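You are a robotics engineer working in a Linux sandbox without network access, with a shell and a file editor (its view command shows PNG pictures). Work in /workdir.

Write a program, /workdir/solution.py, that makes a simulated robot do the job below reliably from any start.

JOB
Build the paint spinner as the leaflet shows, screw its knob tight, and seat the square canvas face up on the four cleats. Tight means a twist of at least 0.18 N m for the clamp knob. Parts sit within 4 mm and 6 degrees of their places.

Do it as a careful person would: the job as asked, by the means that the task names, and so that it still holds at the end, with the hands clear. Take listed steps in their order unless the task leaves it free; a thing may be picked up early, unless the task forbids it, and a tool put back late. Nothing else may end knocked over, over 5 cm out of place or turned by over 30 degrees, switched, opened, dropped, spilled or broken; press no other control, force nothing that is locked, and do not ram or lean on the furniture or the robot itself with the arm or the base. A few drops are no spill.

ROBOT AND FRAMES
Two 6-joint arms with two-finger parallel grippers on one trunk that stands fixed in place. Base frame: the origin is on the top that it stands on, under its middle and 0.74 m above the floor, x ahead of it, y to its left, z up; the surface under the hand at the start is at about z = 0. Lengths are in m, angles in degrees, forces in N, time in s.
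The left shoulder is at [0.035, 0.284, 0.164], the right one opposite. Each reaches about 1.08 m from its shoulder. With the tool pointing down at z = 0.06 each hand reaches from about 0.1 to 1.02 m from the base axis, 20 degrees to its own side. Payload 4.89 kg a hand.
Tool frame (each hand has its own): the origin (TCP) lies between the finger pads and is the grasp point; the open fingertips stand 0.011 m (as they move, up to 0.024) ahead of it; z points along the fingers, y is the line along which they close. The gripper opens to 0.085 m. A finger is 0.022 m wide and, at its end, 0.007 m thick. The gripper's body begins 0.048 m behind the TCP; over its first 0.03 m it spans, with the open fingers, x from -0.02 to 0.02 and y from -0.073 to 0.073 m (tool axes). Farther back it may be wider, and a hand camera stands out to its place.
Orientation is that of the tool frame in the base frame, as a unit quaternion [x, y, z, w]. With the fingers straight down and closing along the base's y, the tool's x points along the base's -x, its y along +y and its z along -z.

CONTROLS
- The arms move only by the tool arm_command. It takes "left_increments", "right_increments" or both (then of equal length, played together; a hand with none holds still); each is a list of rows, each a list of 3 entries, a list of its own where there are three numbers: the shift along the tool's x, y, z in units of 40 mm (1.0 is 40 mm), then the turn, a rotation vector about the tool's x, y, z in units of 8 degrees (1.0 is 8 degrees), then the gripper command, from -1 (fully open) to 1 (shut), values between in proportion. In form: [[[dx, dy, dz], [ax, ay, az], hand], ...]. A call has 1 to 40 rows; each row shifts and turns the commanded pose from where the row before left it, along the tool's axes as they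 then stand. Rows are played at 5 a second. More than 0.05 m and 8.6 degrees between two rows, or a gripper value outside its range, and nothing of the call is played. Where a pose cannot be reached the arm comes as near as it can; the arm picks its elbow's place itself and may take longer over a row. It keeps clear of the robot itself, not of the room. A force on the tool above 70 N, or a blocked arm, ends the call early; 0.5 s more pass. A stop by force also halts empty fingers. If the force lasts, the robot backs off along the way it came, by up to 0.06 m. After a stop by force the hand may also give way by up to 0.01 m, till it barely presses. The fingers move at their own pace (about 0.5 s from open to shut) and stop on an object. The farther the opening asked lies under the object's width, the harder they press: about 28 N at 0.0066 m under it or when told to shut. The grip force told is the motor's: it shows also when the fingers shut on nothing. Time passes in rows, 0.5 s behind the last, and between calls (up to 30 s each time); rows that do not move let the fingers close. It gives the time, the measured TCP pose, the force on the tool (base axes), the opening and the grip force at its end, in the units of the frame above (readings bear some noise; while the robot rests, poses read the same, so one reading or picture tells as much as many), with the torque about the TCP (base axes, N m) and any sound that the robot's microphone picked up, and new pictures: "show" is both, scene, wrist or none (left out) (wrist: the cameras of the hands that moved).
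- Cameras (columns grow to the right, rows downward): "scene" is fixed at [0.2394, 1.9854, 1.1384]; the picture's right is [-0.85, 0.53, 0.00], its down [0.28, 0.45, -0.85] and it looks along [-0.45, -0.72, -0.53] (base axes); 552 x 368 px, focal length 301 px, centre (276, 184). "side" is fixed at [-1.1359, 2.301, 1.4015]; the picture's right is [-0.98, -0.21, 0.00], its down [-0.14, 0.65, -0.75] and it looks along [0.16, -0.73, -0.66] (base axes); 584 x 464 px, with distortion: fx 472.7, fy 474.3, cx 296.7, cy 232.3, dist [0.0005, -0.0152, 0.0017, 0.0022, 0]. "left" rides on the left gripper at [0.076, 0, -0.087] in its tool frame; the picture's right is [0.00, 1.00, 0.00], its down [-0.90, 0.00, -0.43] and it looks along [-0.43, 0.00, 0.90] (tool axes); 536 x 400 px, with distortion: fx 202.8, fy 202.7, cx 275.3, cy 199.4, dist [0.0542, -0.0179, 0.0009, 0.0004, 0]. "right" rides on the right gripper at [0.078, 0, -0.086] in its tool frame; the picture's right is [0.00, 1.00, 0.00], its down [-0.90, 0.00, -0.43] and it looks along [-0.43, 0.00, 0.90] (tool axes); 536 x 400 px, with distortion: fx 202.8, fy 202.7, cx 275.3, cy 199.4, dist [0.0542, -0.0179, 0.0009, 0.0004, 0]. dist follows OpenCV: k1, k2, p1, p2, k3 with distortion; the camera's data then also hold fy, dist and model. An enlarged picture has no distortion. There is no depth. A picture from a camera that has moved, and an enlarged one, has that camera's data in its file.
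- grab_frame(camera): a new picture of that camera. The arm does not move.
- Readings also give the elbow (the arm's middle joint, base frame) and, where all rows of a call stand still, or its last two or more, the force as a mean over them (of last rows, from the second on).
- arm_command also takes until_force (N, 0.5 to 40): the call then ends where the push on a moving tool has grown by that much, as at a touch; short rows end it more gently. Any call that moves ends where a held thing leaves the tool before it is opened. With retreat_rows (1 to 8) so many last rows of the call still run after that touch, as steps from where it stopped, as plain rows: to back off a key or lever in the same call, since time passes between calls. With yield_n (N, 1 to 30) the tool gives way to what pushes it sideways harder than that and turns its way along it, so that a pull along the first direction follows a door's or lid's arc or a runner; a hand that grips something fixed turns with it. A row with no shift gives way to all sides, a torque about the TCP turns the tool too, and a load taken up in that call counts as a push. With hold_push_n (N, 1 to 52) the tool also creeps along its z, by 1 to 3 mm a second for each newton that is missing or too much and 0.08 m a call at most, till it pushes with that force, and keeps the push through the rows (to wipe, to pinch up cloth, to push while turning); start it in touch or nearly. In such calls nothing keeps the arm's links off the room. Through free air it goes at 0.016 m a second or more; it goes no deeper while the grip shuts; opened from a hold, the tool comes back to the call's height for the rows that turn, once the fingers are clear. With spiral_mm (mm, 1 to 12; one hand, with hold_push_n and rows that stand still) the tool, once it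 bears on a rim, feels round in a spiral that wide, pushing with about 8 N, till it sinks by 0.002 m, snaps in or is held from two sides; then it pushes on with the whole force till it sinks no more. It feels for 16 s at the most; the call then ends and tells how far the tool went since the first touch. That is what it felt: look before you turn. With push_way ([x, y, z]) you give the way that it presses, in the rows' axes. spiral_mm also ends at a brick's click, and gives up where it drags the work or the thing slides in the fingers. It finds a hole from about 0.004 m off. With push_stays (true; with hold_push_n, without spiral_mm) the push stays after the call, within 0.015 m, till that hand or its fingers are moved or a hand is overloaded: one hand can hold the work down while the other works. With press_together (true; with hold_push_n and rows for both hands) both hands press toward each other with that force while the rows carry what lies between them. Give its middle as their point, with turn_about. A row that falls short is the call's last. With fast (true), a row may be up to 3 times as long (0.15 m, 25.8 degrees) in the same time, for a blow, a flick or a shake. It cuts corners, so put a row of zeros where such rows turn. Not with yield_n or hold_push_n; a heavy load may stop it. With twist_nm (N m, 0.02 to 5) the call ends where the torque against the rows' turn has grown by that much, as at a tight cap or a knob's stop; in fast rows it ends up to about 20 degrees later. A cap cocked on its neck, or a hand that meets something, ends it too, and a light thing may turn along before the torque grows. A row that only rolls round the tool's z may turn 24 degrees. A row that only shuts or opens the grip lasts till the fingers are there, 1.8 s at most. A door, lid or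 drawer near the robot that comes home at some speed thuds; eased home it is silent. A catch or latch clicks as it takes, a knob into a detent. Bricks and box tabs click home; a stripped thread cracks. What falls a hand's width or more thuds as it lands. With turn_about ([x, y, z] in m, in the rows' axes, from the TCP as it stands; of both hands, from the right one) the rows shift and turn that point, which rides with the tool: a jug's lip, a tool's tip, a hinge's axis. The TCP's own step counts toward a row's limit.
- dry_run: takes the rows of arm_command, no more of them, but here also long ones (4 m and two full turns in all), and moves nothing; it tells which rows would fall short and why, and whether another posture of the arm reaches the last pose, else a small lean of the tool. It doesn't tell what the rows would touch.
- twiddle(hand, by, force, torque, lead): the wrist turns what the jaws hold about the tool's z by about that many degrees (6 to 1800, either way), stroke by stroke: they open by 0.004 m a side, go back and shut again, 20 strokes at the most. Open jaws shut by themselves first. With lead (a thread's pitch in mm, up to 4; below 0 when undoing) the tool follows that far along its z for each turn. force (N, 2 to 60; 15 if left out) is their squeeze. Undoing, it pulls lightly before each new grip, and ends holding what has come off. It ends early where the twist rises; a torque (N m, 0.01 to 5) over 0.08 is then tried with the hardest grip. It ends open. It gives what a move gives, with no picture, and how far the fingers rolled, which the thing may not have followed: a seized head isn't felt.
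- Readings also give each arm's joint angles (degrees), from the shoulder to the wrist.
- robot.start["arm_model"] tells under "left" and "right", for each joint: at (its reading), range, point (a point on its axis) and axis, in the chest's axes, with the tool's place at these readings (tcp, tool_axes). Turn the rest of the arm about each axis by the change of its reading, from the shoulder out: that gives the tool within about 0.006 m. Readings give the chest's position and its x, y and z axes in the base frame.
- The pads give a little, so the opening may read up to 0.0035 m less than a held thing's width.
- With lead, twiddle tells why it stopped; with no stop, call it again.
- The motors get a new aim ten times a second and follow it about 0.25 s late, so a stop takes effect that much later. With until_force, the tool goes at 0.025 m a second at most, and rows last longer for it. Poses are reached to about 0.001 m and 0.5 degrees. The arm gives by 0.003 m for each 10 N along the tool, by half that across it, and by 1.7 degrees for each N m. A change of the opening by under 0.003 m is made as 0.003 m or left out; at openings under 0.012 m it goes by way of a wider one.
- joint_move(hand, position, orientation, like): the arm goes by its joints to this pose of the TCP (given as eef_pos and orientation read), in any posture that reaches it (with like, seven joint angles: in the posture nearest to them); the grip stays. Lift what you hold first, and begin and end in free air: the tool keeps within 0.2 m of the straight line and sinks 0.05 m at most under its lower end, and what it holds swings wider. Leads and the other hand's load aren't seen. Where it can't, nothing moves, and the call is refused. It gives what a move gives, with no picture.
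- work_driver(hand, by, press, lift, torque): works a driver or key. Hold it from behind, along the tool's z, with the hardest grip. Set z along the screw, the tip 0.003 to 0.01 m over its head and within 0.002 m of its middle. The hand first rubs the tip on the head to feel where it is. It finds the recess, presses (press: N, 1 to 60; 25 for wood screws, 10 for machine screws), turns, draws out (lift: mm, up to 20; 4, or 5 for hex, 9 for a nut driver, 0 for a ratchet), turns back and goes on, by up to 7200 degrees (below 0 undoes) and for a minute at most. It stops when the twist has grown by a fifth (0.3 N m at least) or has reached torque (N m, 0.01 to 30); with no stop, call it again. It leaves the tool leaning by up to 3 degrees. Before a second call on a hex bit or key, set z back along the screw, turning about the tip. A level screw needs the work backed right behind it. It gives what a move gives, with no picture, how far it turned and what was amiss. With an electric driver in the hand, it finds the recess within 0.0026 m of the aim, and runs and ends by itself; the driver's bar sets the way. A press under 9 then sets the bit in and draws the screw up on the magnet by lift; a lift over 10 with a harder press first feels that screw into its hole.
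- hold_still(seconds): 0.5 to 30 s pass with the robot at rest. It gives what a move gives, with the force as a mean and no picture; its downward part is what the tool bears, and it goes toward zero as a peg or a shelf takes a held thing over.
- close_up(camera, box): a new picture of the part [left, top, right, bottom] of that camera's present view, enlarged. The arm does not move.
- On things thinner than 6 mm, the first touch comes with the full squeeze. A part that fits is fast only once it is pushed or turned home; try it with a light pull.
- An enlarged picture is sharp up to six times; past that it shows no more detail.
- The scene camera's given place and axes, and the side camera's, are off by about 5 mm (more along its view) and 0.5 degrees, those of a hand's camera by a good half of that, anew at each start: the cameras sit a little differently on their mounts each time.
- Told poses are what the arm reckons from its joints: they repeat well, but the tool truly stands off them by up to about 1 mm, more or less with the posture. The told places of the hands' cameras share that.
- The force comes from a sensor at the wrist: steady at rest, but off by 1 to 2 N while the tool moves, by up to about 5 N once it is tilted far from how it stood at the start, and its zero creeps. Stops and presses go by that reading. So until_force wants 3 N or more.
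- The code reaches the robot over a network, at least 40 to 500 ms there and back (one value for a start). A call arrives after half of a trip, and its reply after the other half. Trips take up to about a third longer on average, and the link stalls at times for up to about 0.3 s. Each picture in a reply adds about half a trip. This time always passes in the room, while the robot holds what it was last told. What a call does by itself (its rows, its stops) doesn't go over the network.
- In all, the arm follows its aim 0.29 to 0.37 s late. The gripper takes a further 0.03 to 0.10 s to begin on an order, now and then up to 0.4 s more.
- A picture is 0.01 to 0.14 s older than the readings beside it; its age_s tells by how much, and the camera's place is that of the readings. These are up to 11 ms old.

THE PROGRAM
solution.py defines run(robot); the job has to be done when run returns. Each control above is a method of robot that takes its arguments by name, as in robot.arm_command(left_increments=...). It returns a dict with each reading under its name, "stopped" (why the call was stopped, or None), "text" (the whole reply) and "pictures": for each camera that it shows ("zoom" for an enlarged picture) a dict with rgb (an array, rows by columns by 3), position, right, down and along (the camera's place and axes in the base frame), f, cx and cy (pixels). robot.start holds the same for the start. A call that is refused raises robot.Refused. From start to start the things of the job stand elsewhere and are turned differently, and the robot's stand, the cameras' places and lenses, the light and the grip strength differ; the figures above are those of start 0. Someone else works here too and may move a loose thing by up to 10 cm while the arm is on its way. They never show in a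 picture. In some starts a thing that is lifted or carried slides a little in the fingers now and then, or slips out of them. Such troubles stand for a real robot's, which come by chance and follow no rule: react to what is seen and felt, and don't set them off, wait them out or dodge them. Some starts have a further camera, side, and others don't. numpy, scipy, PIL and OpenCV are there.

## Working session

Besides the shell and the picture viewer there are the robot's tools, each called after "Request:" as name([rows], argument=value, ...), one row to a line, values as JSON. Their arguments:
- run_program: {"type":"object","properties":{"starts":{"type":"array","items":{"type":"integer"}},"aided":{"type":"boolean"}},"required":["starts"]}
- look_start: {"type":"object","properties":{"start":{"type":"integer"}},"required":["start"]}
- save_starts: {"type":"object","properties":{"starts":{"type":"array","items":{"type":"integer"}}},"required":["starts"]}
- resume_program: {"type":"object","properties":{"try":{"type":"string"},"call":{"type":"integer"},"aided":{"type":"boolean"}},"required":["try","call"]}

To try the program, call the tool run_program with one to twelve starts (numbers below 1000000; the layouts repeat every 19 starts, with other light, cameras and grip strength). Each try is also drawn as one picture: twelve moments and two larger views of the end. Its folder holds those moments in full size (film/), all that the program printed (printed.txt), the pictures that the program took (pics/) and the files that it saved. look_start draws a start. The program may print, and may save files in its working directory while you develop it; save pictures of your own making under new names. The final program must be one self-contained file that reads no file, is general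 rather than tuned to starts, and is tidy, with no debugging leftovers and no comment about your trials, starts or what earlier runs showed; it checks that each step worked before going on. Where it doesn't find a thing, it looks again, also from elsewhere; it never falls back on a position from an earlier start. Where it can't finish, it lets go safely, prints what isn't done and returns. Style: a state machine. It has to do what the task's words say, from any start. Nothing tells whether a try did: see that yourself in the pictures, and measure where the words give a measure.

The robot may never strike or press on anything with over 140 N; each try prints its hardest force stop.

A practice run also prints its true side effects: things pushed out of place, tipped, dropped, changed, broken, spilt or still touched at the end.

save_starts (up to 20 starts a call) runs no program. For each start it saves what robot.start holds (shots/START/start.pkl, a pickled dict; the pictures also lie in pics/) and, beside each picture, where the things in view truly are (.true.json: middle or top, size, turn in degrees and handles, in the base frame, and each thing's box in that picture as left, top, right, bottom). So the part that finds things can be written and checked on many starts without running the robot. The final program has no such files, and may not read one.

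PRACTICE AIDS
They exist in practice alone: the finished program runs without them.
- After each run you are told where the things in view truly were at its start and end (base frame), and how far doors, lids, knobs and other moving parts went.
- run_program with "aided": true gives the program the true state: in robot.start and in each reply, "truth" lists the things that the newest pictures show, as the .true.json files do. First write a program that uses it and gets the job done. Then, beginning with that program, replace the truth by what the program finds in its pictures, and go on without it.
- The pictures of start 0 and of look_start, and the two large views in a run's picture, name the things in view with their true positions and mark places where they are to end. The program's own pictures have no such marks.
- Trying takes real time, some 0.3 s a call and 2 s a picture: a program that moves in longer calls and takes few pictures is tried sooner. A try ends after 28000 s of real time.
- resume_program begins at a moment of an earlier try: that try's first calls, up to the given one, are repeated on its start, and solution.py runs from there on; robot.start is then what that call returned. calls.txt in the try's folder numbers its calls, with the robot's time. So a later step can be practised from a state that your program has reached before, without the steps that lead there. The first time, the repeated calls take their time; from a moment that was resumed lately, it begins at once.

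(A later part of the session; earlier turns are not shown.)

```bash
cd /workdir; cat src/g_plan.py
```

```text
# ---------------------------------------------------------------------------------------- planning

FAR = 0.03                          # gaps wider than this need not be known
TRAVEL_FLOOR = 0.085                # the hands travel above every loose part
HAND_SPHERES = np.array([(0, side * y, z, r) for side in (-1, 1)
                         for y, z, r in ((30, 0, 30), (38, -40, 38), (33, -80, 42))]
                        + [(82, 0, -98, 26), (50, 0, -118, 22), (-33, 0, -100, 36)]) * MM
PARKS = [np.array([swivel, lift, bend, lift + bend, 90.0, -15.0])
         for swivel in (-25, -50, -75, -105, 10, 45, 80) for lift, bend in ((-22, 80), (-36, 100), (-18, 50))]
HIGHEST_CROSSING = 125              # of the fourth joint as the wrist flips; beyond it joint_move may choose otherwise
FLIP_COST = 2.5
SIDEWAYS_EXIT = 0.035               # how far the fingers draw back off the canvas before they rise
CLASPS = [pose(CANVAS.middle + (along, 0, 0), tool_down(0, pitch))       # of the pair of hands, in the canvas's frame
          for along, pitch in ((0, 0), (0.025, 0), (0, 25), (0.025, -25))]
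CLASP_HOVER = pose(-0.12 * UP)              # from where the pair comes in
CLASP_HEIGHT = 0.165                        # at which it is carried, over the cleats
CLASP_OPEN, CLASP_SHUT = 0.17, 0.143       # the pair's spread; the arms give by what the canvas is wider
OVERLOOKS = ((0.22, 20), (0.28, 20), (0.28, 0), (0.3, 40))       # distance from the spinner, pitch
UNDERLOOKS = ((0.2, 52), (0.2, 64), (0.28, 52), (0.2, 42))       # from here the cleats show under the canvas


class Space:
    """A set of things to keep clear of."""

    def __init__(self, things):
        solids = [(solid, thing.pose) for thing in things for solid in thing.shape.solids]
        self.planes = [solid.planes @ inverse(place) for solid, place in solids]
        corners = [apply(place, solid.corners) for solid, place in solids]
        self.low = np.reshape([points.min(0) for points in corners], (-1, 3))
        self.high = np.reshape([points.max(0) for points in corners], (-1, 3))

    def gap(self, points, radii=0.0):
        radii = np.broadcast_to(radii, len(points))
        gap, pad = FAR, FAR + radii.max()
        for k in np.flatnonzero(np.all((self.low < points.max(0) + pad) & (self.high > points.min(0) - pad), axis=1)):
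            near = np.all((points > self.low[k] - pad) & (points < self.high[k] + pad), axis=1)
            if near.any():
                distances = (points[near] @ self.planes[k][:, :3].T + self.planes[k][:, 3]).max(1)
                gap = min(gap, (distances - radii[near]).min())
        return gap


def sphere_gap(a, b):
    return (cdist(a[:, :3], b[:, :3]) - a[:, 3:] - b[:, 3]).min()


def hand_points(tool, opening):
    return apply(tool, np.vstack([fingers_at(tool, opening).shape.skin, WRIST.skin]))


class Posture:
    """An arm at certain joint angles, as spheres."""

    def __init__(self, arm, q):
        self.arm, self.q, self.tool = arm, q, arm.model.forward(q)
        self.branch = 1 if q[4] >= 0 else -1
        self.inner, self.outer = arm.model.spheres(q)
        self.hand = np.c_[apply(self.tool, HAND_SPHERES[:, :3]), HAND_SPHERES[:, 3]]
        self.spheres = np.vstack([self.inner, self.outer, self.hand])

    @staticmethod
    def at(arm, tool, branch=1):
        """The posture for a pose of the tool, or None if there is none that steers well."""
        q = arm.model.solve(tool, branch)
        return Posture(arm, q) if q is not None and 11 < abs(q[4]) < 165 else None

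    @staticmethod
    def of(arm):
        return Posture.at(arm, arm.aim, arm.branch) or Posture(arm, arm.joints)

    def shifted(self, by):
        return Posture.at(self.arm, shifted(self.tool, by), self.branch)

    def room(self, space):
        """How far the links keep clear of the space, and the arm of itself."""
        links = np.vstack([self.inner[10:], self.outer])
        return min(sphere_gap(np.vstack([self.outer[9:], self.hand]), self.inner[:21]) - 0.018,
                   sphere_gap(np.vstack([self.outer[-4:], self.hand]), self.outer[:9]),
                   space.gap(links[:, :3], links[:, 3]))

    @property
    def base_slack(self):
        """By how much the hand is farther from both arms' bases than the robot insists on."""
        return min(sphere_gap(self.hand, self.inner[:5] * (1, side, 1, 1)) for side in (1, -1)) - 0.035

    def lifted(self, height):
        """The tool's pose so much higher, and drawn away from an arm's base if it is too near one."""
        base = self.arm.model.base * (1, self.arm.model.side * np.sign(self.tool[1, 3]), 1)
        away = heading(azimuth_of(self.tool[:3, 3] - base))
        return shifted(self.tool, height * (UP + 1.5 * away * (self.base_slack < 0)))

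    def is_clear(self, space):
        return self.room(space) > 0.012

    def meets(self, other, margin=0.024):
        return sphere_gap(self.spheres, other.spheres) < margin

    @property
    def eye(self):
        return apply(self.tool, self.arm.camera.mount[:3, 3])

    def sight(self, point, radius):
        """Spheres that fill the camera's view of so much around a point."""
        return np.c_[np.linspace(self.eye, point, 8), np.linspace(0, radius, 8)]

    def steps_to(self, other):
        return max(np.abs(other.q - self.q).max() / 6, norm(other.tool[:3, 3] - self.tool[:3, 3]) / 0.028)

    @property
    def strain(self):
        """How awkward it is: near a joint's limit, folded up, stretched out, singular or across."""
        bend, wrist, roll = self.q[2], abs(self.q[4]), abs(self.q[5])
        return (max(bend - 143, 0) / 10 + max(55 - bend, 0) / 25 + max(30 - wrist, wrist - 150, 0) / 8
                + max(roll - 140, 0) / 20 + roll / 600 + 3 * max(-self.arm.model.side * self.tool[1, 3] - 0.1, 0))


class Router:
    """Finds the way of an arm, with what it holds, from one pose in free air to another."""

    chance = np.random.default_rng(0)

    def __init__(self, scene, arm):
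        self.arm = arm
        self.balks = [balk for balk in scene.balks if balk[0].arm is arm]
        self.space = Space(scene.obstacles(arm.load))
        self.load = apply(arm.grip, arm.load.shape.skin) if arm.load else np.zeros((1, 3))

    def body(self, tool):
        return np.vstack([hand_points(tool, self.arm.width), apply(tool, self.load)])

    def load_spheres(self, posture):
        return np.insert(apply(posture.tool, self.load[::3]), 3, 0.03, axis=1)

    def steps_from_balks(self, posture, other):
        return min((max(posture.steps_to(own), other.steps_to(others)) for own, others in self.balks), default=np.inf)

    def slacks(self, posture, other):
        """By how much each gap is wider than a travelling arm needs; the first two are to the robot."""
        yield sphere_gap(posture.spheres, other.spheres) - 0.021
        yield sphere_gap(self.load_spheres(posture), np.vstack([other.spheres, posture.inner, posture.outer[:16]]))
        yield posture.base_slack
        yield 0.03 * min(self.steps_from_balks(posture, other) - 4, 1)
        yield 0.003 * max(abs(posture.q[4]) - 17, HIGHEST_CROSSING - posture.q[3])
        yield posture.room(self.space) - 0.01
        body = self.body(posture.tool)
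        yield body[:, 2].min() - TRAVEL_FLOOR
        yield self.space.gap(body) - 0.018

    def has_room(self, posture, other):
        slack = min(itertools.islice(self.slacks(posture, other), 2))
        return slack > 0.002 and self.steps_from_balks(posture, other) > 1

    def viewpoint(self, tool):
        """The posture for a place to look from, if there is room for it."""
        posture = Posture.at(self.arm, tool)
        return posture if posture and posture.is_clear(self.space) and self.space.gap(self.body(tool)) > 0.015 else None

    def stops(self, start, goal):
        """Postures by way of which the arm might go: over both ends, and scattered between them."""
        for end, height in itertools.product((start, goal), (0.03, 0.06, 0.1, 0.15, 0.22)):
            yield end.shifted(height * UP)
            yield end.shifted(0.5 * height * UP + self.chance.normal(0, 0.05, 3))
            yield end.shifted(0.2 * height * UP + self.chance.normal(0, 0.03, 3))
        for spread in np.linspace(5, 40, 60):
            q = self.chance.normal(start.q + (goal.q - start.q) * self.chance.uniform(0, 1, 6), spread)
            q[3] = q[1] + q[2] + self.chance.normal(0, spread)
            yield Posture.at(self.arm, shifted(self.arm.model.forward(q), 0.06 * UP), np.sign(q[4]))

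    def route(self, start, goal, other):
        """Postures that lead from start to goal past the other arm's posture, or None."""
        ends = [(end, np.fromiter(self.slacks(end, other), float) - MM) for end in (start, goal)]

        def allows(posture):
            """Close to an end the gaps may be as narrow as they are there."""
            least = np.min([slacks + 0.5 * max(np.abs(posture.hand - end.hand)[:, :2].max() - 0.015, 0)
                            for end, slacks in ends], axis=0).clip(max=0)
            return (self.arm.model.solve(posture.tool, posture.branch) is not None
                    and all(slack > bound for slack, bound in zip(self.slacks(posture, other), least)))

        def leg(a, b):
            angles = np.linspace(a.q, b.q, int(a.steps_to(b)) + 2)
            coarse_to_fine = sorted(range(1, len(angles) - 1), key=lambda k: k % 3)
            if all(allows(Posture(self.arm, angles[k])) for k in coarse_to_fine):
                return [Posture(self.arm, q) for q in angles]
            return None

        direct = leg(start, goal)
        if direct:
            return direct
        ahead = [goal] + [stop for stop in self.stops(start, goal) if stop and allows(stop)]
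        ways, way, length = [], [start], 0.0
        while goal in ahead:
            ways += [(length + way[-1].steps_to(stop) + 2, stop, way) for stop in ahead]
            ways.sort(key=lambda option: -option[0] - option[1].steps_to(goal))
            onward = None
            while not onward:
                if not ways:
                    return None
                length, stop, way = ways.pop()
                onward = stop in ahead and leg(way[-1], stop)
            way = way + onward
            ahead.remove(stop)
        return way


class Hold(NamedTuple):
    """A way to hold a part, in millimetres in its frame."""
    width: float
    height: float                   # of the point between the pads
    lowest: float                   # how low the fingertips may go
    pitches: tuple                  # how far the hand may lean from the part's axis
    cost: float = 0.0
    along: float = 0.0              # where along an arm
    depth: float = 10.0             # how far the fingertips go past the point at most


SHALLOW, STEEP = (0, 10, 20, 30, 40, 50), (0, 10, 20, 30, 40, 50, 60, 75, 90, 105, 120)
ARM_HOLDS = [Hold(22, 6, 1.8, SHALLOW[:3], cost, side * x)
             for side in (-1, 1) for x, cost in ((43, 0), (58, 1), (79, 3))]
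HOLDS = {BEARING: [Hold(31, 5, 1.8, SHALLOW + (60,))],
         KNOB: [Hold(35, 10, 2.5, SHALLOW), Hold(35, 10, -6, (40, 50, 60, 75), 2, depth=5)],
         WASHER: [Hold(31, 2, -2, SHALLOW), Hold(31, 3, 1.2, SHALLOW, 2)],
         HUB: [Hold(58, 29, 17, STEEP), Hold(8, 53, 44, STEEP, 1.5)], LOWER_ARM: ARM_HOLDS, UPPER_ARM: ARM_HOLDS,
         CLEAT: [Hold(27, 36.3, 23, STEEP), Hold(27, 36.3, 23, STEEP, 0.8, depth=5), Hold(10, 43, 39.3, SHALLOW, 2.5),
                 Hold(19, 22, 0, STEEP[-2:], 3, depth=4)]}


class Grasp(NamedTuple):
    tool: np.ndarray                # in the part's frame
    width: float
    cost: float
    leeway: float = 0.003           # by how much the fingers may close otherwise than to the width


def grasp_at(point, closing, fingers, depth, width, cost, aside=0.0):
    """The grasp that has this point between the pads, `depth` behind the fingertips."""
    axes = np.column_stack([np.cross(closing, fingers), closing, fingers])
    return Grasp(pose(point - axes @ (aside, 0, fingertip_reach(width) - depth), axes), width, cost)


def corner_offset(pitch):
    """Leaning fingers hold a low thing so far off their middle, toward their lowest corner."""
    return -np.sign(pitch) * np.interp(abs(pitch), (0, 20, 30, 40), (0, 5, 5.5, 8.5))


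def grasps(part):
    """The grasps in which a part keeps its pose as the fingers close."""
    if part.shape is CANVAS and is_face_down(part.pose):
        return [grasp_at(0.065 * bar + 0.005 * UP, side * bar, turn(pitch * bar) @ UP, 0, 0.02, 0)
                for bar in map(heading, range(0, 360, 90)) for side in (-1, 1) for pitch in (-45, -30, 30, 45)]
    if part.shape is CANVAS:
        top = max((heading(a) for a in range(0, 360, 90)), key=lambda way: part.pose[2, :3] @ way)
        return [grasp_at(CANVAS.middle + 0.065 * top + along * np.cross(UP, top), side * UP,
                         turn((0, 0, lean)) @ -top, 0.009, 0.017, abs(lean) / 40 + 30 * abs(along))
                for lean in range(-45, 46, 15) for side in (-1, 1) for along in (0, -0.015, 0.015)]
    if part.shape is KNOB and is_face_down(part.pose):
        return [grasp_at(0.011 * UP, across, turn(pitch * across) @ UP, 0.002, 0.035, 0, corner_offset(pitch) * MM)
                for across in map(heading, range(0, 360, 15)) for pitch in (-45, 45)]
    level = azimuth_of(np.cross(part.pose[2, :3], UP))
    azimuths = (-90, 90) if part.shape in ARMS else level + np.arange(0, 360, 15)
    found = []
    for hold, azimuth in itertools.product(HOLDS[part.shape], azimuths):
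        for pitch in sorted({side * pitch for pitch in hold.pitches for side in (-1, 1)}):
            room, lean = hold.height - hold.lowest, np.radians(abs(pitch))
            aside = corner_offset(pitch) * (room < 10)
            depth = min((room - (11 - abs(aside)) * np.sin(lean)) / max(np.cos(lean), 0.01), hold.depth)
            if depth > 0:
                found.append(grasp_at(np.array([hold.along, 0, hold.height]) * MM, heading(azimuth),
                                      turn(pitch * heading(azimuth)) @ -UP, depth * MM, hold.width * MM,
                                      hold.cost + abs(pitch) / (15 if room < 10 else 60), aside * MM))
    return found


def pinches(part):
    """Rough grasps from any side, close to the ground, good for moving a part out of a tight spot."""
    azimuths = yaw_of(part.pose) + np.arange(0, 360, 180 if part.shape in ARMS else 20)
    found = []
    for azimuth, pitch, roll in itertools.product(azimuths, range(-45, 46, 15), (0, -12, 12)):
        axes = turn(roll * heading(azimuth)) @ tool_down(azimuth, pitch)
        across = (part.corners - part.middle) @ axes[:, 1]
        grasp = grasp_at(part.middle + axes[:, 1] * (across.max() + across.min()) / 2, axes[:, 1], axes[:, 2], 0,
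                         np.ptp(across), abs(roll) / 6 + 50 * np.ptp(across), corner_offset(pitch) * MM)
        lowest = min(fingers_at(grasp.tool, grasp.width + spare).corners[:, 2].min() for spare in (-0.015, 0.009))
        tool = shifted(grasp.tool, UP * (part.corners[:, 2].min() + 0.002 - lowest))
        found.append(grasp._replace(tool=inverse(part.pose) @ tool, leeway=grasp.width - 0.007))
    return [grasp for grasp in found if grasp.width < 0.075]


def lean_of(tool):
    return angle_between(tool[:3, 2], -UP)


def lean_cost(tool):
    lean = lean_of(tool)
    return lean / 25 + (lean / 45) ** 2


def handiest(goals, tool):
    """Those goals of a part at which the hand, standing so in the part's frame, leans least."""
    steepness = -np.array(goals)[:, 2, :3] @ tool[:3, 2]
    return list(itertools.compress(goals, steepness > steepness.max() - 0.01))


class Reach(NamedTuple):
    """How a hand comes in to a pose: from `hover` straight to `there`, with its fingers so far apart."""
    cost: float
    there: Posture
    hover: Posture
    opening: float


class Planner:
    """Chooses the arm, the grasp and the postures with which to take a part to one of some goals."""

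    def __init__(self, scene, part, shunned=()):
        self.scene, self.part, self.shunned = scene, part, shunned
        self.everything = Space(scene.obstacles(part))
        self.fixed = Space([scene.room, scene.board] + [thing for thing in scene.seats if thing is not part])
        self.loose = Space([scene.mast, scene.leaflets] + scene.known(part, *scene.seats))
        self.screens = [scene.mast, scene.leaflets] + scene.known(part, *scene.seats)

    def reach(self, arm, tool, back, openings, branch=1):
        postures = [Posture.at(arm, shifted(tool, k * back), branch) for k in (0, 1)]
        if not all(posture and posture.is_clear(self.everything) for posture in postures) or postures[1].base_slack < 0:
            return None
        cost = max(p.strain for p in postures) + lean_cost(tool)
        cost += sum(3 for hand, old in self.shunned if hand is arm and is_near(old, tool, 0.04, 25))
        options = []
        for rank, opening in enumerate(openings):
            points = hand_points(tool, opening)
            gap = min(self.loose.gap(points + k * back) for k in (0, 0.3, 0.65, 1))
            if gap > 0.003 and min(self.fixed.gap(points + k * back) for k in (0, 0.5, 1)) > 0.001:
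                options.append(Reach(cost + 0.7 * rank + 4 * max(1 - gap / 0.014, 0) ** 2, *postures, opening))
                if gap > 0.009:
                    break
        if not options:
            return None
        above = postures[1].shifted(0.07 * UP) or postures[1]
        for rank, park in enumerate(self.scene.parks[arm.other]):
            gap = min(sphere_gap(posture.spheres, park.spheres) for posture in (above, *postures))
            if gap > 0.024:
                best = min(options, key=lambda option: option.cost)
                return best._replace(cost=best.cost + 0.5 * (rank > 0) + (gap < 0.034))
        return None

    def sees(self, reach, point):
        return not any(screen.hides([point], reach.hover.eye, 0.008)
                       for screen in self.screens if screen.distance([point])[0] > 0.009)

    def pick(self, arm, grasp):
        tool = self.part.pose @ grasp.tool
        if lean_of(tool) > 62 or not Posture.at(arm, tool) or self.fixed.gap(hand_points(tool, grasp.width)) < 0.3 * MM:
            return None
        tip = apply(tool, (0, 0, fingertip_reach(grasp.width)))
        rise = self.part.corners[:, 2].max() - tip[2] + 0.03
        openings = [min(grasp.width + spare, FULL_OPENING) for spare in (0.018, 0.009)]
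        for way in [UP] + [-tool[:3, 2]] * (lean_of(tool) > 5):
            reach = self.reach(arm, tool, way * rise / max(way[2], 0.7), openings)
            if reach and abs(way @ tool[:3, 1]) < 0.12:
                return reach._replace(cost=reach.cost + grasp.cost + 5 * (not self.sees(reach, self.part.middle)))
        return None

    def put(self, arm, grip, width, goals, rise, budget=np.inf):
        """The best way to bring the part, held at `grip`, down onto one of the goals."""
        goals = handiest(goals, inverse(grip))
        tools = [goal @ inverse(grip) for goal in goals]
        level_canvas = self.part.shape is CANVAS and is_face_up(goals[0])
        branches = (1, -1) if level_canvas else (1,)
        options = [(self.skew_cost(goal, tool) + FLIP_COST * (branch < 0 < arm.branch), Posture.at(arm, tool, branch))
                   for goal, tool in zip(goals, tools) for branch in branches if self.skew_cost(goal, tool) < budget]
        best = None
        for extra, posture in sorted((o for o in options if o[1]), key=lambda o: round(o[0] + o[1].strain, 1)):
            if extra + posture.strain + lean_cost(posture.tool) + 0.1 > budget:
                break
            reach = self.reach(arm, posture.tool, rise * UP, [width + 0.01], posture.branch)
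            if reach and extra + reach.cost < budget and (not level_canvas or self.watch_posts(reach)):
                budget = extra + reach.cost
                best = reach._replace(cost=budget)
        return best

    def viewpoints(self, point, stances):
        """Postures in which a hand's camera faces the point from these distances and pitches, the best first."""
        found = []
        for arm in self.scene.parks:
            router = Router(self.scene, arm)
            for (rank, (distance, pitch)), yaw in itertools.product(enumerate(stances), range(0, 360, 20)):
                posture = router.viewpoint(pose(point, tool_down(yaw, pitch)) @ pose((-0.042, 0, -distance)))
                if posture:
                    found.append((0.5 * rank + posture.strain, posture))
        return [posture for _, posture in sorted(found, key=lambda option: option[0])]

    def overlooks(self):
        return self.viewpoints(self.scene.top, OVERLOOKS)

    def beside(self, put):
        """Where the hand that has put the canvas down draws back to, before it rises."""
        tool = put.there.tool @ pose(-SIDEWAYS_EXIT * UP)
        return self.reach(put.there.arm, tool, 0.04 * UP, [put.opening], put.there.branch)

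    def watch_posts(self, put):
        """Where the other hand can watch while this one puts the canvas down."""
        away = self.beside(put)
        busy = away and np.vstack([posture.spheres for posture in (put.there, put.hover, away.there, away.hover)])
        return [post for post in self.overlooks if away and post.arm is not put.there.arm
                and sphere_gap(post.sight(self.scene.top, 0.07)[:-2], busy) > 0
                and sphere_gap(post.spheres, busy) > 0.03]

    def skew_cost(self, goal, tool):
        """A cleat is aimed best with the fingers closing along the cross's arm, which swings aside but cannot slide."""
        askew = abs(wrap(azimuth_of(goal[:3, 3] - self.scene.spinner[:3, 3]) - azimuth_of(tool[:3, 1]), 180))
        return max(askew - 8, 0) / 15 if self.part.shape is CLEAT else 0.0

    def transfer(self, choice, goals, rise, budget):
        """The grasp of this choice and the two reaches that cost least, or None."""
        ends = [(grasp, handiest(goals, grasp.tool)[0] @ grasp.tool) for grasp in choice if goals]
        options = [(grasp.cost + lean_cost(self.part.pose @ grasp.tool) + lean_cost(end), grasp)
                   for grasp, end in ends if lean_of(end) < 92]
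        best = None
        for least, grasp in sorted(options, key=lambda option: option[0]):
            if least + 0.4 > budget:
                break
            for arm in self.scene.parks:
                pick = self.pick(arm, grasp)
                put = pick and self.put(arm, inverse(grasp.tool), grasp.width, goals, rise, budget - pick.cost)
                if put:
                    best, budget = (grasp, pick, put), pick.cost + put.cost
        return best

    def stations(self):
        """Ways for one hand to come over the knob while the other straddles an end of the cross, the best first."""
        spinner, options = self.scene.spinner, []
        over_knob = apply(spinner, (0, 0, 0.092 + fingertip_reach(0.035)))
        for arm in self.scene.parks:
            rolls = [pose(over_knob, tool_down(yaw)) for yaw in range(0, 360, 20)]
            workers = list(filter(None, (self.reach(arm, tool, 0.07 * UP, [0.05]) for tool in rolls)))
            swept = [worker.there.shifted(z * UP) for worker in workers for z in (-0.008, 0.03, 0.07)]
            for azimuth, pitch, lean in itertools.product(range(0, 360, 90), (35, 45, 60), range(-30, 31, 15)):
                end = spinner @ pose(0.107 * heading(azimuth) + 0.072 * UP, turn(azimuth * UP) @ turn((lean, 0, 0)))
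                tool = end @ pose(-0.005 * UP, tool_down(180, pitch)) @ pose(-0.023 * UP)
                helper = workers and self.reach(arm.other, tool, -0.05 * tool[:3, 2], [0.045])
                if not helper:
                    continue
                gap = min(sphere_gap(helper.there.spheres, posture.spheres) for posture in swept if posture)
                free = [worker for worker in workers if not helper.hover.meets(worker.hover)]
                if gap > 0.005 and free:
                    worker = min(free, key=lambda worker: worker.cost)
                    options.append((worker.cost + helper.cost + abs(lean) / 15 + 2 * (gap < 0.02), worker, helper))
        return [option[1:] for option in sorted(options, key=lambda option: option[0])]

    def pair_postures(self, pair, tool, spread):
        """The postures of both arms for this pose of the pair, if there is room for them."""
        postures = [Posture.at(arm, hand) for arm, hand in pair.hands(tool, spread).items()]
        fit = all(posture and posture.is_clear(self.everything)
                  and self.everything.gap(hand_points(posture.tool, 0)) > 0.002 for posture in postures)
        return postures if fit and not postures[0].meets(postures[1]) else None

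    def hoists(self, goals):
        """Ways for both hands to carry the canvas face up to one of the goals: the pair, and its waypoints."""
        def has_access(tool):
            way_out = divide([tool, tool, tool @ CLASP_HOVER], 0.04)
            return all(self.pair_postures(pair, place, CLASP_OPEN) for place in way_out)

        def is_free(tool):
            return (self.everything.gap(apply(tool @ inverse(clasp), CANVAS.skin)) > 0.001
                    and self.pair_postures(pair, tool, CLASP_SHUT))

        away = unit((self.part.middle - self.scene.top) * (1, 1, 0))
        for clasp, start, out in itertools.product(CLASPS, quarter_turns(self.part.pose), (0, 0.06, 0.12)):
            pair = Pair(list(self.scene.parks), start @ clasp, CLASP_OPEN)
            ends = sorted((goal @ clasp for goal in goals), key=lambda end: -end[:3, 1] @ start[:3, 1])
            for end in filter(has_access, ends[:len(ends) // 2]) if has_access(pair.aim) else ():
                lifted = shifted(pair.aim, 0.016 * UP)
                drawn = shifted(lifted, out * away)
                raised, over = (shifted(tool, (CLASP_HEIGHT - tool[2, 3]) * UP) for tool in (drawn, end))
                waypoints = [lifted, drawn, raised, over, shifted(end, 0.014 * UP)]
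                if all(map(is_free, divide(waypoints, 0.02))):
                    yield pair, waypoints + [end]
                    break
```

```bash
cd /workdir; cat src/h_pilot.py
```

```text
# --------------------------------------------------------------------------------- moving and looking

class Pilot:
    """Brings the arms from place to place without touching anything."""

    def __init__(self, scene):
        self.scene = scene

    def choose_parks(self, arms):
        space = Space([self.scene.room, self.scene.mast, self.scene.leaflets])
        for arm in arms:
            self.scene.parks[arm] = [park for park in (Posture(arm, q) for q in PARKS)
                                     if park.is_clear(space) and space.gap(park.hand[:, :3], park.hand[:, 3]) > 0.02]

    def follow(self, routes):
        """Moves along the routes in turn; tells whether there were any."""
        def is_singular(step):
            return any(abs(posture.q[4]) < 10 for posture in step)

        for route in routes or ():
            for singular, steps in itertools.groupby(zip(route, route[1:]), is_singular):
                befores, afters = zip(*steps)
                self.pass_through(befores[:1] + (afters[-1:] if singular else afters), singular)
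        return bool(routes)

    def pass_through(self, postures, by_joints):
        """Where the robot balks, the arm backs off the way it came, and later routes keep away from there."""
        arm = postures[0].arm
        try:
            if by_joints:
                arm.swing_to(postures[-1].tool, postures[-1].q)
            else:
                arm.glide(*[posture.tool for posture in postures[1:]], step=0.045)
        except Balked:
            here = Posture(arm, arm.joints)
            passed = max(int(np.argmin([here.steps_to(posture) for posture in postures])) - 1, 0)
            self.scene.balks.append((postures[passed + 1], Posture.of(arm.other)))
            arm.glide(*[posture.tool for posture in postures[passed::-1][:3]])
            raise

    def routes(self, start, waiting, goal, then=(), make_room=True):
        """The route on which the other arm makes room and the route to the goal, or None."""
        router, other_router = Router(self.scene, goal.arm), Router(self.scene, goal.arm.other)
        parks = (park for park in [waiting] + self.scene.parks.get(goal.arm.other, []) * make_room
                 if all(router.has_room(posture, park) for posture in (goal, *then))
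                 and (park is waiting or other_router.has_room(park, start)))
        for park in itertools.islice(parks, 5):
            way = router.route(start, goal, park)
            aside = way and ([park] if park is waiting else other_router.route(waiting, park, start))
            if aside:
                return [aside, way]
        return None

    def go(self, goal, then=(), make_room=True):
        """Moves an arm to a posture, with room for those in `then`; tells whether there was a way."""
        return self.follow(self.routes(Posture.of(goal.arm), Posture.of(goal.arm.other), goal, then, make_room))

    def routes_for_both(self, *goals):
        """The routes on which both arms get to their postures, in whichever order there is a way, or None."""
        for earlier, later in itertools.permutations(goals):
            routes = self.routes(Posture.of(earlier.arm), Posture.of(later.arm), earlier)
            more = routes and self.routes(routes[0][-1], earlier, later, make_room=False)
            if more:
                return routes + more
        return None

    def park(self, arm):
        return any(self.go(park, make_room=False) for park in self.scene.parks.get(arm, []))

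    def make_way(self, arm, spheres, margin=0.0):
        """Takes this arm and its load away from these spheres; tells whether they are clear of them."""
        def gap(posture):
            return sphere_gap(np.vstack([posture.spheres, router.load_spheres(posture)]), spheres) - margin

        router, here, other = Router(self.scene, arm), Posture.of(arm), Posture.of(arm.other)
        if gap(here) > 0:
            return True
        nearby = [here.shifted(0.2 * heading(azimuth) + 0.03 * UP) for azimuth in range(0, 360, 30) if arm.load]
        places = [place for place in nearby if place and min(router.slacks(place, other)) > 0]
        places += sorted(self.scene.parks[arm], key=gap, reverse=True)[:6]
        return any(self.go(place, make_room=False) for place in places if gap(place) > 0)

    def take_post(self, post):
        """Goes to where an empty hand has a free view of the spinner; tells whether it got there."""
        return not post.arm.load and self.go(post) and self.make_way(post.arm.other, post.sight(self.scene.top, 0.08))

    def travel(self, goal, *then):
        if not (self.go(goal, then) or self.park(goal.arm) and self.go(goal, then)):
            raise Trouble(f"there is no free way for the {goal.arm.name} arm")

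    def visit(self, arm, tool):
        """Goes to a place to look from, if there is room for it."""
        posture = Router(self.scene, arm).viewpoint(tool)
        return bool(posture) and self.go(posture)


LOOKOUTS = ((0.47, 0.33, -12), (0.34, 0.33, -30), (0.27, 0.08, -25), (0.45, 0.08, -12))     # x, y, pitch
FURTHER_LOOKOUTS = ((0.52, 0.2, 5), (0.5, 0.5, 0), (0.36, 0.52, -15), (0.25, 0.2, -15), (0.52, -0.03, 5))
SPINDLE_VIEWS = ((0, (70, 0, 200)), (-100, (50, 70, 170)), (-100, (10, 0, 120)),    # yaw, the tip in the tool frame
                 (0, (20, 0, 60)), (100, (10, 0, 120)), (100, (50, -70, 170)))
CLEAT_PATCH = np.array([(9, y, z) for y in (-4, 0, 4) for z in (13.5, 15.5, 17.5)]) * MM      # low on its body


def is_borne_out(shape, value, least):
    """Whether a fit is good enough; less is asked of the hub, as the spacing of its lugs may differ."""
    return value > least * (0.78 if shape is HUB else 1)


class Lookout:
    """Keeps the scene up to date with the hand cameras."""

    def __init__(self, rig, scene, pilot):
        self.arms, self.scene, self.pilot = rig.arms, scene, pilot

    @staticmethod
    def overhead(arm):
        return pose((0.42, 0.38 * arm.model.side, 0.36), tool_down())

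    def sweep(self, lookouts, height=0.34):
        """Wide views of the table from these places, and from their mirror images."""
        views = []
        for arm in self.arms:
            if not arm.load:
                arm.jaws(FULL_OPENING)
            for x, y, pitch in lookouts:
                if self.pilot.visit(arm, pose((x, y * arm.model.side, height), tool_down(0, pitch))):
                    views.append(arm.camera.look_wide())
            self.pilot.visit(arm, self.overhead(arm))
        return views

    def calibrate(self, arm):
        """Finds how the camera truly sits, by looking at the spindle's tip from several sides."""
        foot, camera, seen = self.scene.foot, arm.camera, []
        tip = apply(foot.pose, SPINDLE_TIP.middle)
        for yaw, offset in SPINDLE_VIEWS:
            rotation = tool_down(yaw - 45 * arm.model.side)
            if self.pilot.visit(arm, pose(tip - rotation @ offset * MM, rotation)):
                view = camera.look_at(tip, 0.015)
                guess = search(view, SPINDLE_TIP, search(view, FOOT, [foot.pose], 0.018), 0.004)[0]
                fit = Fit([view], SPINDLE_TIP, guess, (0.003, 0.003, 0.003, 0, 0, 0))
                if fit.share > 0.25:
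                    seen.append((view, view.project(apply(fit.pose, SPINDLE_TIP.middle))))
        height = apply(self.scene.resting(FOOT, np.eye(3), foot.middle), SPINDLE_TIP.middle)[2]

        def misses(x):
            camera.correction = pose(x[3:6], turn(x[6:]))
            errors = [(view.project(x[:3]) - pixel) * view.pixel_size(x[:3]) / (0.12 * MM) for view, pixel in seen]
            return np.r_[np.ravel(errors), x[3:6] / (3 * MM), x[6:] / 0.25, (x[2] - height) / (0.3 * MM)]

        best = least_squares(misses, np.r_[tip, np.zeros(6)], x_scale=[MM] * 6 + [0.1] * 3).x
        if np.abs(misses(best)).max() > 6 or len(seen) < 4:
            camera.correction, foot.pose = np.eye(4), None
            raise Trouble(f"the {arm.name} camera's views of the spindle disagree")
        self.scene.place_spinner(pose(best[:3] - SPINDLE_TIP.middle))

    def inspect(self, arm, part):
        """Takes a close look at a loose part; where it is not found there, a wide one from higher up."""
        scene, before = self.scene, part.pose
        perched = part.corners[:, 2].min() > 0.03
        if perched or part.shape is CANVAS and angle_between(before[:3, 1], UP) > 2.5:
            return self.inspect_stray(part, [arm])
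        view = arm.camera.look_at(part.corners, 0.012)
        value, place = scene.examine(view, part.shape, part.middle, yaw_of(before), 0.01, scene.known(part))
        if is_borne_out(part.shape, value, 0.5 if tilt_of(before) < 45 else LIKELY):
            part.pose = most_like(part.shape, place, before)
            return True
        self.pilot.visit(arm, shifted(arm.aim, 0.18 * UP))
        scene.find([arm.camera.look_wide()], [part])
        return False

    def inspect_stray(self, part, arms):
        """Measures with these hands' cameras how a fallen or perched part lies; tells whether it showed."""
        views = [arm.camera.look_at(part.corners, 0.012) for arm in arms]
        screens = self.scene.known(part) + [view.fingers for view in views]
        fit = Fit(views, part.shape, part.pose, (0.003, 0.003, 0.002, 2, 2, 2), screens, reach=4 * MM)
        place = right_way_round(views, CANVAS, fit.pose, screens) if part.shape is CANVAS else fit.pose
        part.pose = place if fit.share > 0.45 else None
        return part.pose is not None

    def inspect_standing_canvas(self):
        """Looks at the canvas from the side, as from above its face can't be told from its back."""
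        canvas = self.scene.canvas
        for post in Planner(self.scene, None).viewpoints(canvas.middle, OVERLOOKS):
            if abs(unit(post.eye - canvas.middle) @ canvas.pose[:3, 2]) > 0.5 and self.pilot.go(post):
                self.inspect_stray(canvas, [post.arm])
                return

    @staticmethod
    def gauge(arm, watcher):
        """Measures how the held part lies between the fingers, with the camera of the watching hand."""
        part, tool, own = arm.load, arm.tool, watcher is arm
        near = part.corners.clip(tool[:3, 3] - 0.09, tool[:3, 3] + 0.09) if own else part.corners
        screens = [fingers_at(tool, arm.width), Thing(WRIST, tool)] * (not own)
        pads = tool @ pose((0, 0, 0.015))
        slid = [pads @ pose(slide * MM * UP, turn((0, angle, 0))) @ inverse(pads) @ part.pose
                for slide in (0, 7, 14, 21) for angle in range(-32, 33, 4)]
        best = view = None
        for margin, reach, guesses in ((0.006, 0, [part.pose]), (0, 0.008, [part.pose]), (0.025, 0.02, slid)):
            view = watcher.camera.look_at(near, margin + 0.009 * (not own)) if margin else view
            for guess in search(view, part.shape, guesses, reach, screens, keep=3, level=not own) if reach else guesses:
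                fit = Fit([view], part.shape, guess, (0.002, 0.001, 0.002, 1, 3, 1), screens, axes=tool[:3, :3])
                best = fit if best is None or fit.share > best.share + 0.05 else best
            if reach and best.share > 0.55:
                break
        if not is_borne_out(part.shape, best.share, 0.35):
            raise Trouble(f"the {part.name} does not lie in the fingers as it should")
        part.pose = best.pose if own else right_way_round([view], part.shape, best.pose, screens)
        arm.grip = inverse(tool) @ part.pose

    def peek(self, arm, group, radius):
        """A view of the spinner's middle, from a little aside if the hand or its load would hide the group."""
        def shown(tool):
            eye = apply(tool, arm.camera.mount[:3, 3])
            outline = group.outline(apply(inverse(spinner), eye))[0]
            outline = apply(spinner, outline[np.hypot(*outline.T[:2]) < radius + MM])
            screens = fingers_at(tool, arm.width), Thing(arm.load.shape, tool @ arm.grip)
            return 1 - np.any([screen.hides(outline, eye) for screen in screens], axis=0).mean()

        spinner, here = self.scene.spinner, arm.aim
        ring = apply(spinner, [radius * heading(azimuth) + (group.middle[2] + z) * UP
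                               for azimuth in range(0, 360, 45) for z in (-0.005, 0.025)])
        if arm.load and shown(here) < 0.33:
            asides = [shifted(here, 0.07 * heading(azimuth)) for azimuth in range(0, 360, 45)]
            if any(self.pilot.visit(arm, aside) for aside in sorted(asides, key=shown)[:3:-1]):
                view = arm.camera.look_at(ring, 0.003)
                arm.glide(here)
                return view
        return arm.camera.look_at(ring, 0.003)

    def locate(self, arm, *screens):
        """Measures where the spinner stands and how it is turned; it is trouble if it has moved far."""
        scene = self.scene
        parts = [part for part in scene.seats if part not in (scene.foot, scene.bearing)] or list(scene.seats)
        group = Group([Thing(part.shape, scene.seats[part]) for part in parts])
        view = self.peek(arm, group, 0.12 if scene.covered else 0.03 if arm.load and scene.lower not in parts else 0.08)
        screens = scene.known(arm.load, *parts) + view.load + list(screens)

        def fit_within(reach, yaws):
            guesses = [scene.spinner @ upright((0, 0, 0), yaw) for yaw in (yaws if scene.hub in parts else [0])]
            guess = search(view, group, guesses, reach, screens)[0]
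            return Fit([view], group, guess, (0.003, 0.003, 0, 0, 0, 3 * (scene.hub in parts)), screens)

        near = far = fit_within(0.006, range(-6, 7, 2))
        if near.share < 0.45:
            far = fit_within(0.03, range(0, 360, 3))
        scene.lost = max(near.share, far.share) < 0.3
        if scene.lost:
            raise Trouble("the spinner is not where it was")
        if far.share > near.share + 0.1:
            scene.place_spinner(far.pose)
            arm.rig.bumped = True
            raise Trouble("the spinner has moved or turned")
        scene.place_spinner(near.pose)

    def overlook(self, posts):
        """Gives the arm that has taken the first of these posts that can be taken."""
        for post in posts:
            if self.pilot.take_post(post):
                return post.arm
        raise Trouble("no hand finds a place from which to overlook the spinner")

    def missing_cleats(self):
        """The cleats that were built in but do not show in low views under the canvas."""
        scene, missing = self.scene, []
        unseen = [cleat for cleat in scene.cleats if cleat in scene.seats]
        for post in Planner(scene, None).viewpoints(scene.top, UNDERLOOKS):
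            patches = {cleat: apply(upright(cleat.pose[:3, 3], azimuth_of(post.eye - cleat.middle)), CLEAT_PATCH)
                       for cleat in unseen}
            shown = [cleat for cleat in unseen if not any(thing.hides(patches[cleat], post.eye, 1.5 * MM).any()
                                                          for thing in scene.known(cleat) + [scene.mast])]
            if shown and self.pilot.take_post(post):
                for cleat in shown:
                    view = post.arm.camera.look_at(patches[cleat], 0.03)
                    unseen.remove(cleat)
                    if sample(view.mask("red"), view.project(patches[cleat])[None]).mean() < 0.3:
                        missing.append(cleat)
        return missing

    def find_hole(self, arm, goal):
        """The goal of a cleat, moved to just where its hole shows; the hand steps aside if the cleat hides it."""
        place, here, screens = upright(np.r_[goal[:2, 3], self.scene.lower.pose[2, 3]]), arm.aim, [arm.load]
        for aside in (0, 0.025, -0.025):
            if not aside or self.pilot.visit(arm, shifted(here, aside * heading(azimuth_of(here[:3, 0])))):
                view = arm.camera.look_at(apply(place, HOLE.middle), 0.012)
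                guess = search(view, HOLE, [place], 0.004, screens)[0]
                fit = Fit([view], HOLE, guess, (0.002, 0.002, 0, 0, 0, 0), screens)
                if fit.share > 0.4:
                    return shifted(goal, fit.pose[:3, 3] - place[:3, 3])
        return goal

    def is_seated(self, arm, part, seat):
        """Whether the part shows down on its seat; its pose becomes the one at which it shows, or None."""
        shape, screens = part.shape, self.scene.known(part)
        guess = place = self.scene.spinner @ seat
        view = arm.camera.look_at(apply(place, shape.corners.clip(-0.08, 0.08)), 0.012)
        play = 0.002 if shape is CANVAS else 0.0005
        if shape is CANVAS:
            guess = search(view, shape, [place @ upright((0, 0, 0), yaw) for yaw in range(-45, 45)], 0.02, screens)[0]
        guesses = [shifted(guess, rise * MM * UP) for rise in (0, *range(-9 if shape is KNOB else 3, 30, 3))]
        guesses.append(search(view, shape, [guess], 0.004, screens)[0])
        fits = [Fit([view], shape, guess, (play, play, 0.002, 1, 1, 2), screens) for guess in guesses]
        fit = max(fits, key=lambda fit: fit.share + 0.08 * (fit is fits[0]) - 0.08 * (fit is fits[-1]))
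        if shape is BEARING:        # the bare foot's collar has much the same edges
            shown = merit(view, shape, fit) > 0.65
        else:
            shown = is_borne_out(shape, fit.share, 0.45)
        part.pose = fit.pose if shown and shape is not CANVAS else None
        miss = apply(fit.pose, shape.middle) - apply(place, shape.middle)
        return shown and norm(miss[:2]) < 0.005 and miss[2] < 0.0045 and tilt_of(fit.pose) < 5
```

```bash
cd /workdir; sed -n 1,300p src/i_job.py
```

```text
# ------------------------------------------------------------------------------------------- the job

class Step:
    """One step of the leaflet, with its lengths given in millimetres."""

    def __init__(self, words, shape, height, entry=0.0, fall=0.0, yaw=0.0, out=0.0):
        self.words, self.shape = words, shape
        self.seat = upright((height * UP + out * heading(yaw)) * MM, yaw)   # in the spinner's frame
        self.entry = entry * MM     # how far above its seat the part first meets the spinner
        self.fall = fall * MM       # how far above its seat it is let go, where it must not be pressed


TIGHTENING = Step("screw the knob tight", KNOB, 82)
LEAFLET = [Step("slide the bearing onto the spindle", BEARING, 24, 32),
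           Step("set the hub on the bearing", HUB, 34, 22),
           Step("lay the lower arm into the hub", LOWER_ARM, 66, 27.5),
           Step("lay the upper arm across it", UPPER_ARM, 66, 27.5, yaw=90),
           Step("put the washer on the stud", WASHER, 78, 15.5, fall=3.5),
           Step("start the knob on the stud", KNOB, 90.3, 3.2),
           TIGHTENING,
           *[Step("put in a cleat", CLEAT, 67, 11, fall=2.5, yaw=yaw, out=ARM_HOLES[1]) for yaw in (0, 180, 90, 270)],
           Step("seat the canvas", CANVAS, 104.6, 10.5, yaw=45)]
KNOB_TORQUE = 0.3                   # N m, well over the 0.18 that count as tight
KNOB_TRAVEL = 10 * MM               # the fingers follow the knob down no farther than this
LIGHT_TOUCH, FIRM_PUSH = 1.3, 9     # N
ARM_GIVE = 0.3 * MM                 # for each newton along the tool
CROSS_LOAD = (1.0, 1.0, 0.4)        # N; more tips the cross, which may throw the cleats out as it rocks back
LEAST_BITE = 4.5 * MM               # the fingertips must reach so far below a part's top to hold it
SEAT_LEEWAY = 4 * MM                # a touch so near the reckoned height is taken for the seat
PIN_AIMS = ((0.5, 0), (1, 1), (1, -1))      # mm outward and along; a pin sticks most on its hole's inner rim
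NUDGES = ((0, 0, 0), (0, 1, 0), (0, -1, 0), (1, 0, 0), (-1, 0, 0), (0, 0, 2), (0, 0, -2),    # mm, mm, degrees
          (1, 1, 0), (-1, 1, 0), (-1, -1, 0), (1, -1, 0))
MOST_TROUBLES = 12                  # at one step
MOST_FUMBLES = 3                    # in one grip, before the part is laid down and taken anew


class State(enum.Enum):
    START = enum.auto()
    CALIBRATE = enum.auto()
    SURVEY = enum.auto()
    DECIDE = enum.auto()
    PLAN = enum.auto()
    APPROACH = enum.auto()
    GRASP = enum.auto()
    SET_ASIDE = enum.auto()
    CARRY = enum.auto()
    INSERT = enum.auto()
    CHECK = enum.auto()
    TIGHTEN = enum.auto()
    HOIST = enum.auto()
    AUDIT = enum.auto()
    RECOVER = enum.auto()
    FINISH = enum.auto()
    GIVE_UP = enum.auto()
    END = enum.auto()


class Job:
    """The state machine: each state is the method of its name, which gives the next state."""

    def __init__(self, robot):
        self.rig, self.scene = Rig(robot), Scene()
        self.pilot = Pilot(self.scene)
        self.lookout = Lookout(self.rig, self.scene, self.pilot)
        self.uncalibrated = list(self.rig.arms)
        self.views = []             # wide views that have not yet been searched for the parts
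        self.done = set()           # the steps of the leaflet that have been seen to be done
        self.in_doubt = False       # whether the spinner may have changed since it was last seen
        self.troubles = collections.Counter()   # for each count of steps done
        self.fumbles = 0
        self.shunned = []           # the grasps that have been tried at this step
        self.moved = set()          # the parts that have been laid down elsewhere, other than head down
        self.detour = False         # whether the part must first be laid down in a freer place
        self.step = self.part = self.origin = self.arm = self.grasp_plan = self.pick = self.put = None

    def run(self):
        state = State.START
        while state is not State.END:
            try:
                state = getattr(self, state.name.lower())()
            except Exception as trouble:    # whatever went wrong, the job must end with the hands empty and clear
                print(f"{state.name}: {trouble if isinstance(trouble, Trouble) else repr(trouble)}")
                state = State.RECOVER

    # What the states share

    @property
    def to_do(self):
        return [step for step in LEAFLET if step not in self.done]

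    @property
    def shape(self):
        """The shape of the part that is due, or of the last one."""
        return (self.to_do + LEAFLET[-1:])[0].shape

    @property
    def open_steps(self):
        """The steps that this part can do; a cleat may take any free hole."""
        return [step for step in self.to_do if step.shape is self.shape and step is not TIGHTENING]

    @property
    def candidates(self):
        return [part for part in self.scene.known(*self.scene.seats) if part.shape is self.shape]

    @property
    def setbacks(self):
        return self.troubles[len(self.done)]

    @property
    def holding(self):
        return any(arm.load for arm in self.rig.arms)

    @property
    def rise(self):
        return {CANVAS: 0.04, CLEAT: 0.032}.get(self.part.shape, 0.07)

    @property
    def watcher(self):
        """The hand whose camera guides the part; its own would see the canvas only edge on."""
        return self.arm.other if self.part.shape is CANVAS and not self.detour else self.arm

    def goals(self, steps):
        """The poses in which the part may be let go."""
        return [self.scene.spinner @ step.seat @ upright(step.fall * UP, yaw)
                for step in steps for yaw in range(0, 360, step.shape.symmetry or 15)]

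    def spare_places(self, as_it_is):
        """Poses in which the part can be laid down, in its present attitude or in the one that suits it best."""
        part, axis = self.part, self.part.pose[:3, 2]
        if part.shape is CANVAS:
            attitudes = [place[:3, :3] for place in quarter_turns(RACK) if is_face_down(part.pose)]
        elif part.shape is KNOB and is_face_down(part.pose) and not as_it_is:     # it is righted by way of its rim
            attitudes = [turn((0, 90, 0)) @ turn((0, 0, spin)) for spin in range(0, 360, 15)]
        else:
            rest = turn(80 * unit(np.cross(UP, axis + (1e-6, 0, 0)))) @ UP if part.shape is CLEAT else UP
            attitudes = [swing(axis, axis if as_it_is else rest) @ part.pose[:3, :3]]
        return [shifted(place, 0.002 * UP)
                for attitude in attitudes for place in self.scene.spare_places(part, attitude)]

    def canvas_routes(self):
        """The routes that bring the canvas over the spinner and the other hand to where it can watch."""
        for post in Planner(self.scene, self.part).watch_posts(self.put)[:4]:
            routes = self.pilot.routes_for_both(self.put.hover, post)
            if routes:
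                return routes
        self.shunned.append((self.arm, self.put.there.tool))
        raise Trouble("there is no free way to the spinner for both hands")

    def let_go(self, opening):
        arm = self.arm
        arm.load = None
        arm.jaws(opening)
        canvas = self.part.shape is CANVAS
        out = arm.aim @ pose(-SIDEWAYS_EXIT * canvas * UP)
        arm.glide(out, out, shifted(out, (0.04 if canvas else 0.07) * UP), step=0.015)

    def verify(self, arm, part, step):
        """Looks whether the part sits as the step asks, and if so counts the step as done."""
        if self.lookout.is_seated(arm, part, step.seat):
            self.scene.build_in(part, step.seat)
            self.done.add(step)
        return step in self.done

    def strike_off(self, part):
        """Counts the part as not built in."""
        seat = self.scene.seats.pop(part, None)
        self.done -= {step for step in LEAFLET if step.seat is seat}

    # The states

    def start(self):
        for arm in self.rig.arms:
            arm.glide(self.lookout.overhead(arm), step=0.04)
        return State.DECIDE

    def decide(self):
        self.in_doubt, self.rig.bumped = self.in_doubt or self.rig.bumped, False
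        if self.uncalibrated:
            return State.CALIBRATE
        if self.scene.lost:
            return State.SURVEY
        if self.holding and (self.detour or self.fumbles >= MOST_FUMBLES or self.part.shape is not self.shape):
            return State.SET_ASIDE
        if self.scene.buried and not self.holding:
            return self.fetch(self.scene.canvas)
        if self.in_doubt:
            return State.AUDIT
        if self.holding:
            return State.CARRY
        if not self.to_do:
            return State.FINISH
        if self.to_do[0] is TIGHTENING:
            return State.TIGHTEN
        return self.fetch(self.candidates[0]) if self.candidates else State.SURVEY

    @staticmethod
    def fetch(part):
        """A canvas that lies face up is too wide for one hand."""
        return State.HOIST if part.shape is CANVAS and is_face_up(part.pose) else State.PLAN

    def calibrate(self):
        scene = self.scene
        self.views = self.lookout.sweep(LOOKOUTS + FURTHER_LOOKOUTS * bool(self.troubles))
        for arm in self.rig.arms:
            arm.camera.balance(self.views)
        scene.find_board(self.views)
        scene.find(self.views, [scene.foot, scene.canvas])
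        if scene.foot.pose is None:
            raise Trouble("the foot was not found")
        self.pilot.choose_parks(self.rig.arms)
        while self.uncalibrated:
            self.lookout.calibrate(self.uncalibrated[0])
            self.uncalibrated.pop(0)
        scene.find_board(self.views)
        return State.SURVEY

    def survey(self):
        scene, held = self.scene, [arm.load for arm in self.rig.arms]
        self.in_doubt |= scene.lost
        scene.astray |= {part.shape for part in scene.parts if part.pose is None and self.troubles}
        views, self.views = self.views or self.lookout.sweep(LOOKOUTS), []
        complete = (self.setbacks < 3 and scene.take_stock(views, held)
                    or scene.take_stock(views + self.lookout.sweep(FURTHER_LOOKOUTS), held))
        scene.lost, self.in_doubt = False, self.in_doubt or not complete
        if scene.canvas in self.candidates and not self.holding and abs(tilt_of(scene.canvas.pose) - 90) < 20:
            self.lookout.inspect_standing_canvas()
        if not complete:
            raise Trouble("not found: " + ", ".join(part.name for part in scene.parts if part.pose is None))
        return State.DECIDE

    def plan(self):
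        scene = self.scene
        if self.shape is HUB:
            scene.place_spinner(upright(scene.spinner[:3, 3], scene.freest_yaw()))
        for way, dearest in (("direct", 6), ("direct", 11), ("aside", 20), ("direct", np.inf), ("pinch", np.inf)):
            for self.part in sorted(self.candidates, key=lambda part: tilt_of(part.pose) > 45):
                if way == "aside" and self.part in self.moved:
                    continue
                self.detour = way != "direct"
                goals = self.spare_places(as_it_is=way == "pinch") if self.detour else self.goals(self.open_steps)
                choice = pinches(self.part) if way == "pinch" else grasps(self.part)
                plan = Planner(scene, self.part, self.shunned).transfer(choice, goals, self.rise, dearest)
                if plan:
                    self.grasp_plan, self.pick, self.put = plan
                    self.arm = self.pick.there.arm
                    self.shunned.append((self.arm, self.pick.there.tool))
                    return State.APPROACH
        self.part.pose = None
        raise Trouble(f"there is no way to take hold of the {self.part.name}")

    def approach(self):
        arm, pick = self.arm, self.pick
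        if self.watcher is not arm:
            self.lookout.locate(self.lookout.overlook(Planner(self.scene, self.part).watch_posts(self.put)))
        arm.jaws(pick.opening)
        if not self.pilot.go(pick.hover, (pick.there, self.put.hover, self.put.there)):
            self.pilot.travel(pick.hover, pick.there)
        if not self.lookout.inspect(arm, self.part):
            raise Trouble(f"the {self.part.name} is not where it was")
        leeway = np.clip(3 * self.setbacks, 4, 12) * MM, 7 + min(2 * self.setbacks, 6)    # more for a part that rolls
        if not is_near(pick.there.tool, self.part.pose @ self.grasp_plan.tool, *leeway):
            self.shunned.pop()
            raise Trouble(f"the {self.part.name} lies otherwise than it seemed to")
        if self.watcher is not arm:
            with arm.as_if_holding(self.part, inverse(self.grasp_plan.tool)):
                self.canvas_routes()
        return State.GRASP

    def grasp(self):
        arm, part, pick = self.arm, self.part, self.pick
        there = part.pose @ self.grasp_plan.tool
        bite = part.corners[:, 2].max() - fingers_at(there, self.grasp_plan.width).corners[:, 2].min()
        there = shifted(there, min(bite - LEAST_BITE, 0) * UP)
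        hover = shifted(there, pick.hover.tool[:3, 3] - pick.there.tool[:3, 3])
        arm.settle(hover)
        if arm.move(there, step=0.004, until_force=5) and norm(arm.tool[:3, 3] - there[:3, 3]) > 0.002:
            arm.glide(hover, step=0.015)
            raise Trouble(f"the fingers met something on their way to the {part.name}")
        arm.jaws(0.0)
        if abs(arm.width + 0.001 - self.grasp_plan.width) > self.grasp_plan.leeway:
            arm.jaws(pick.opening)
            arm.glide(hover, step=0.015)
            raise Trouble(f"the fingers did not close on the {part.name} as they should")
        arm.load, arm.grip, self.fumbles = part, inverse(arm.tool) @ part.pose, 0
        self.origin = part.pose
        if arm.move(Posture.of(arm).lifted(0.014), hover, step=0.005, until_force=12):
            arm.move(there, step=0.005, until_force=12)
            arm.load = None
            arm.jaws(pick.opening)
            arm.glide(hover, step=0.015)
            raise Trouble(f"the {part.name} is caught on something")
        return State.DECIDE

    def set_aside(self):
        arm, part, planner = self.arm, self.part, Planner(self.scene, self.part)
        choices = [self.spare_places(as_it_is) for as_it_is in (self.grasp_plan.leeway > 0.003, True)]
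        for goals in filter(None, choices + [[shifted(self.origin, 0.002 * UP)]]):
            put = planner.put(arm, arm.grip, arm.width, goals, self.rise)
```

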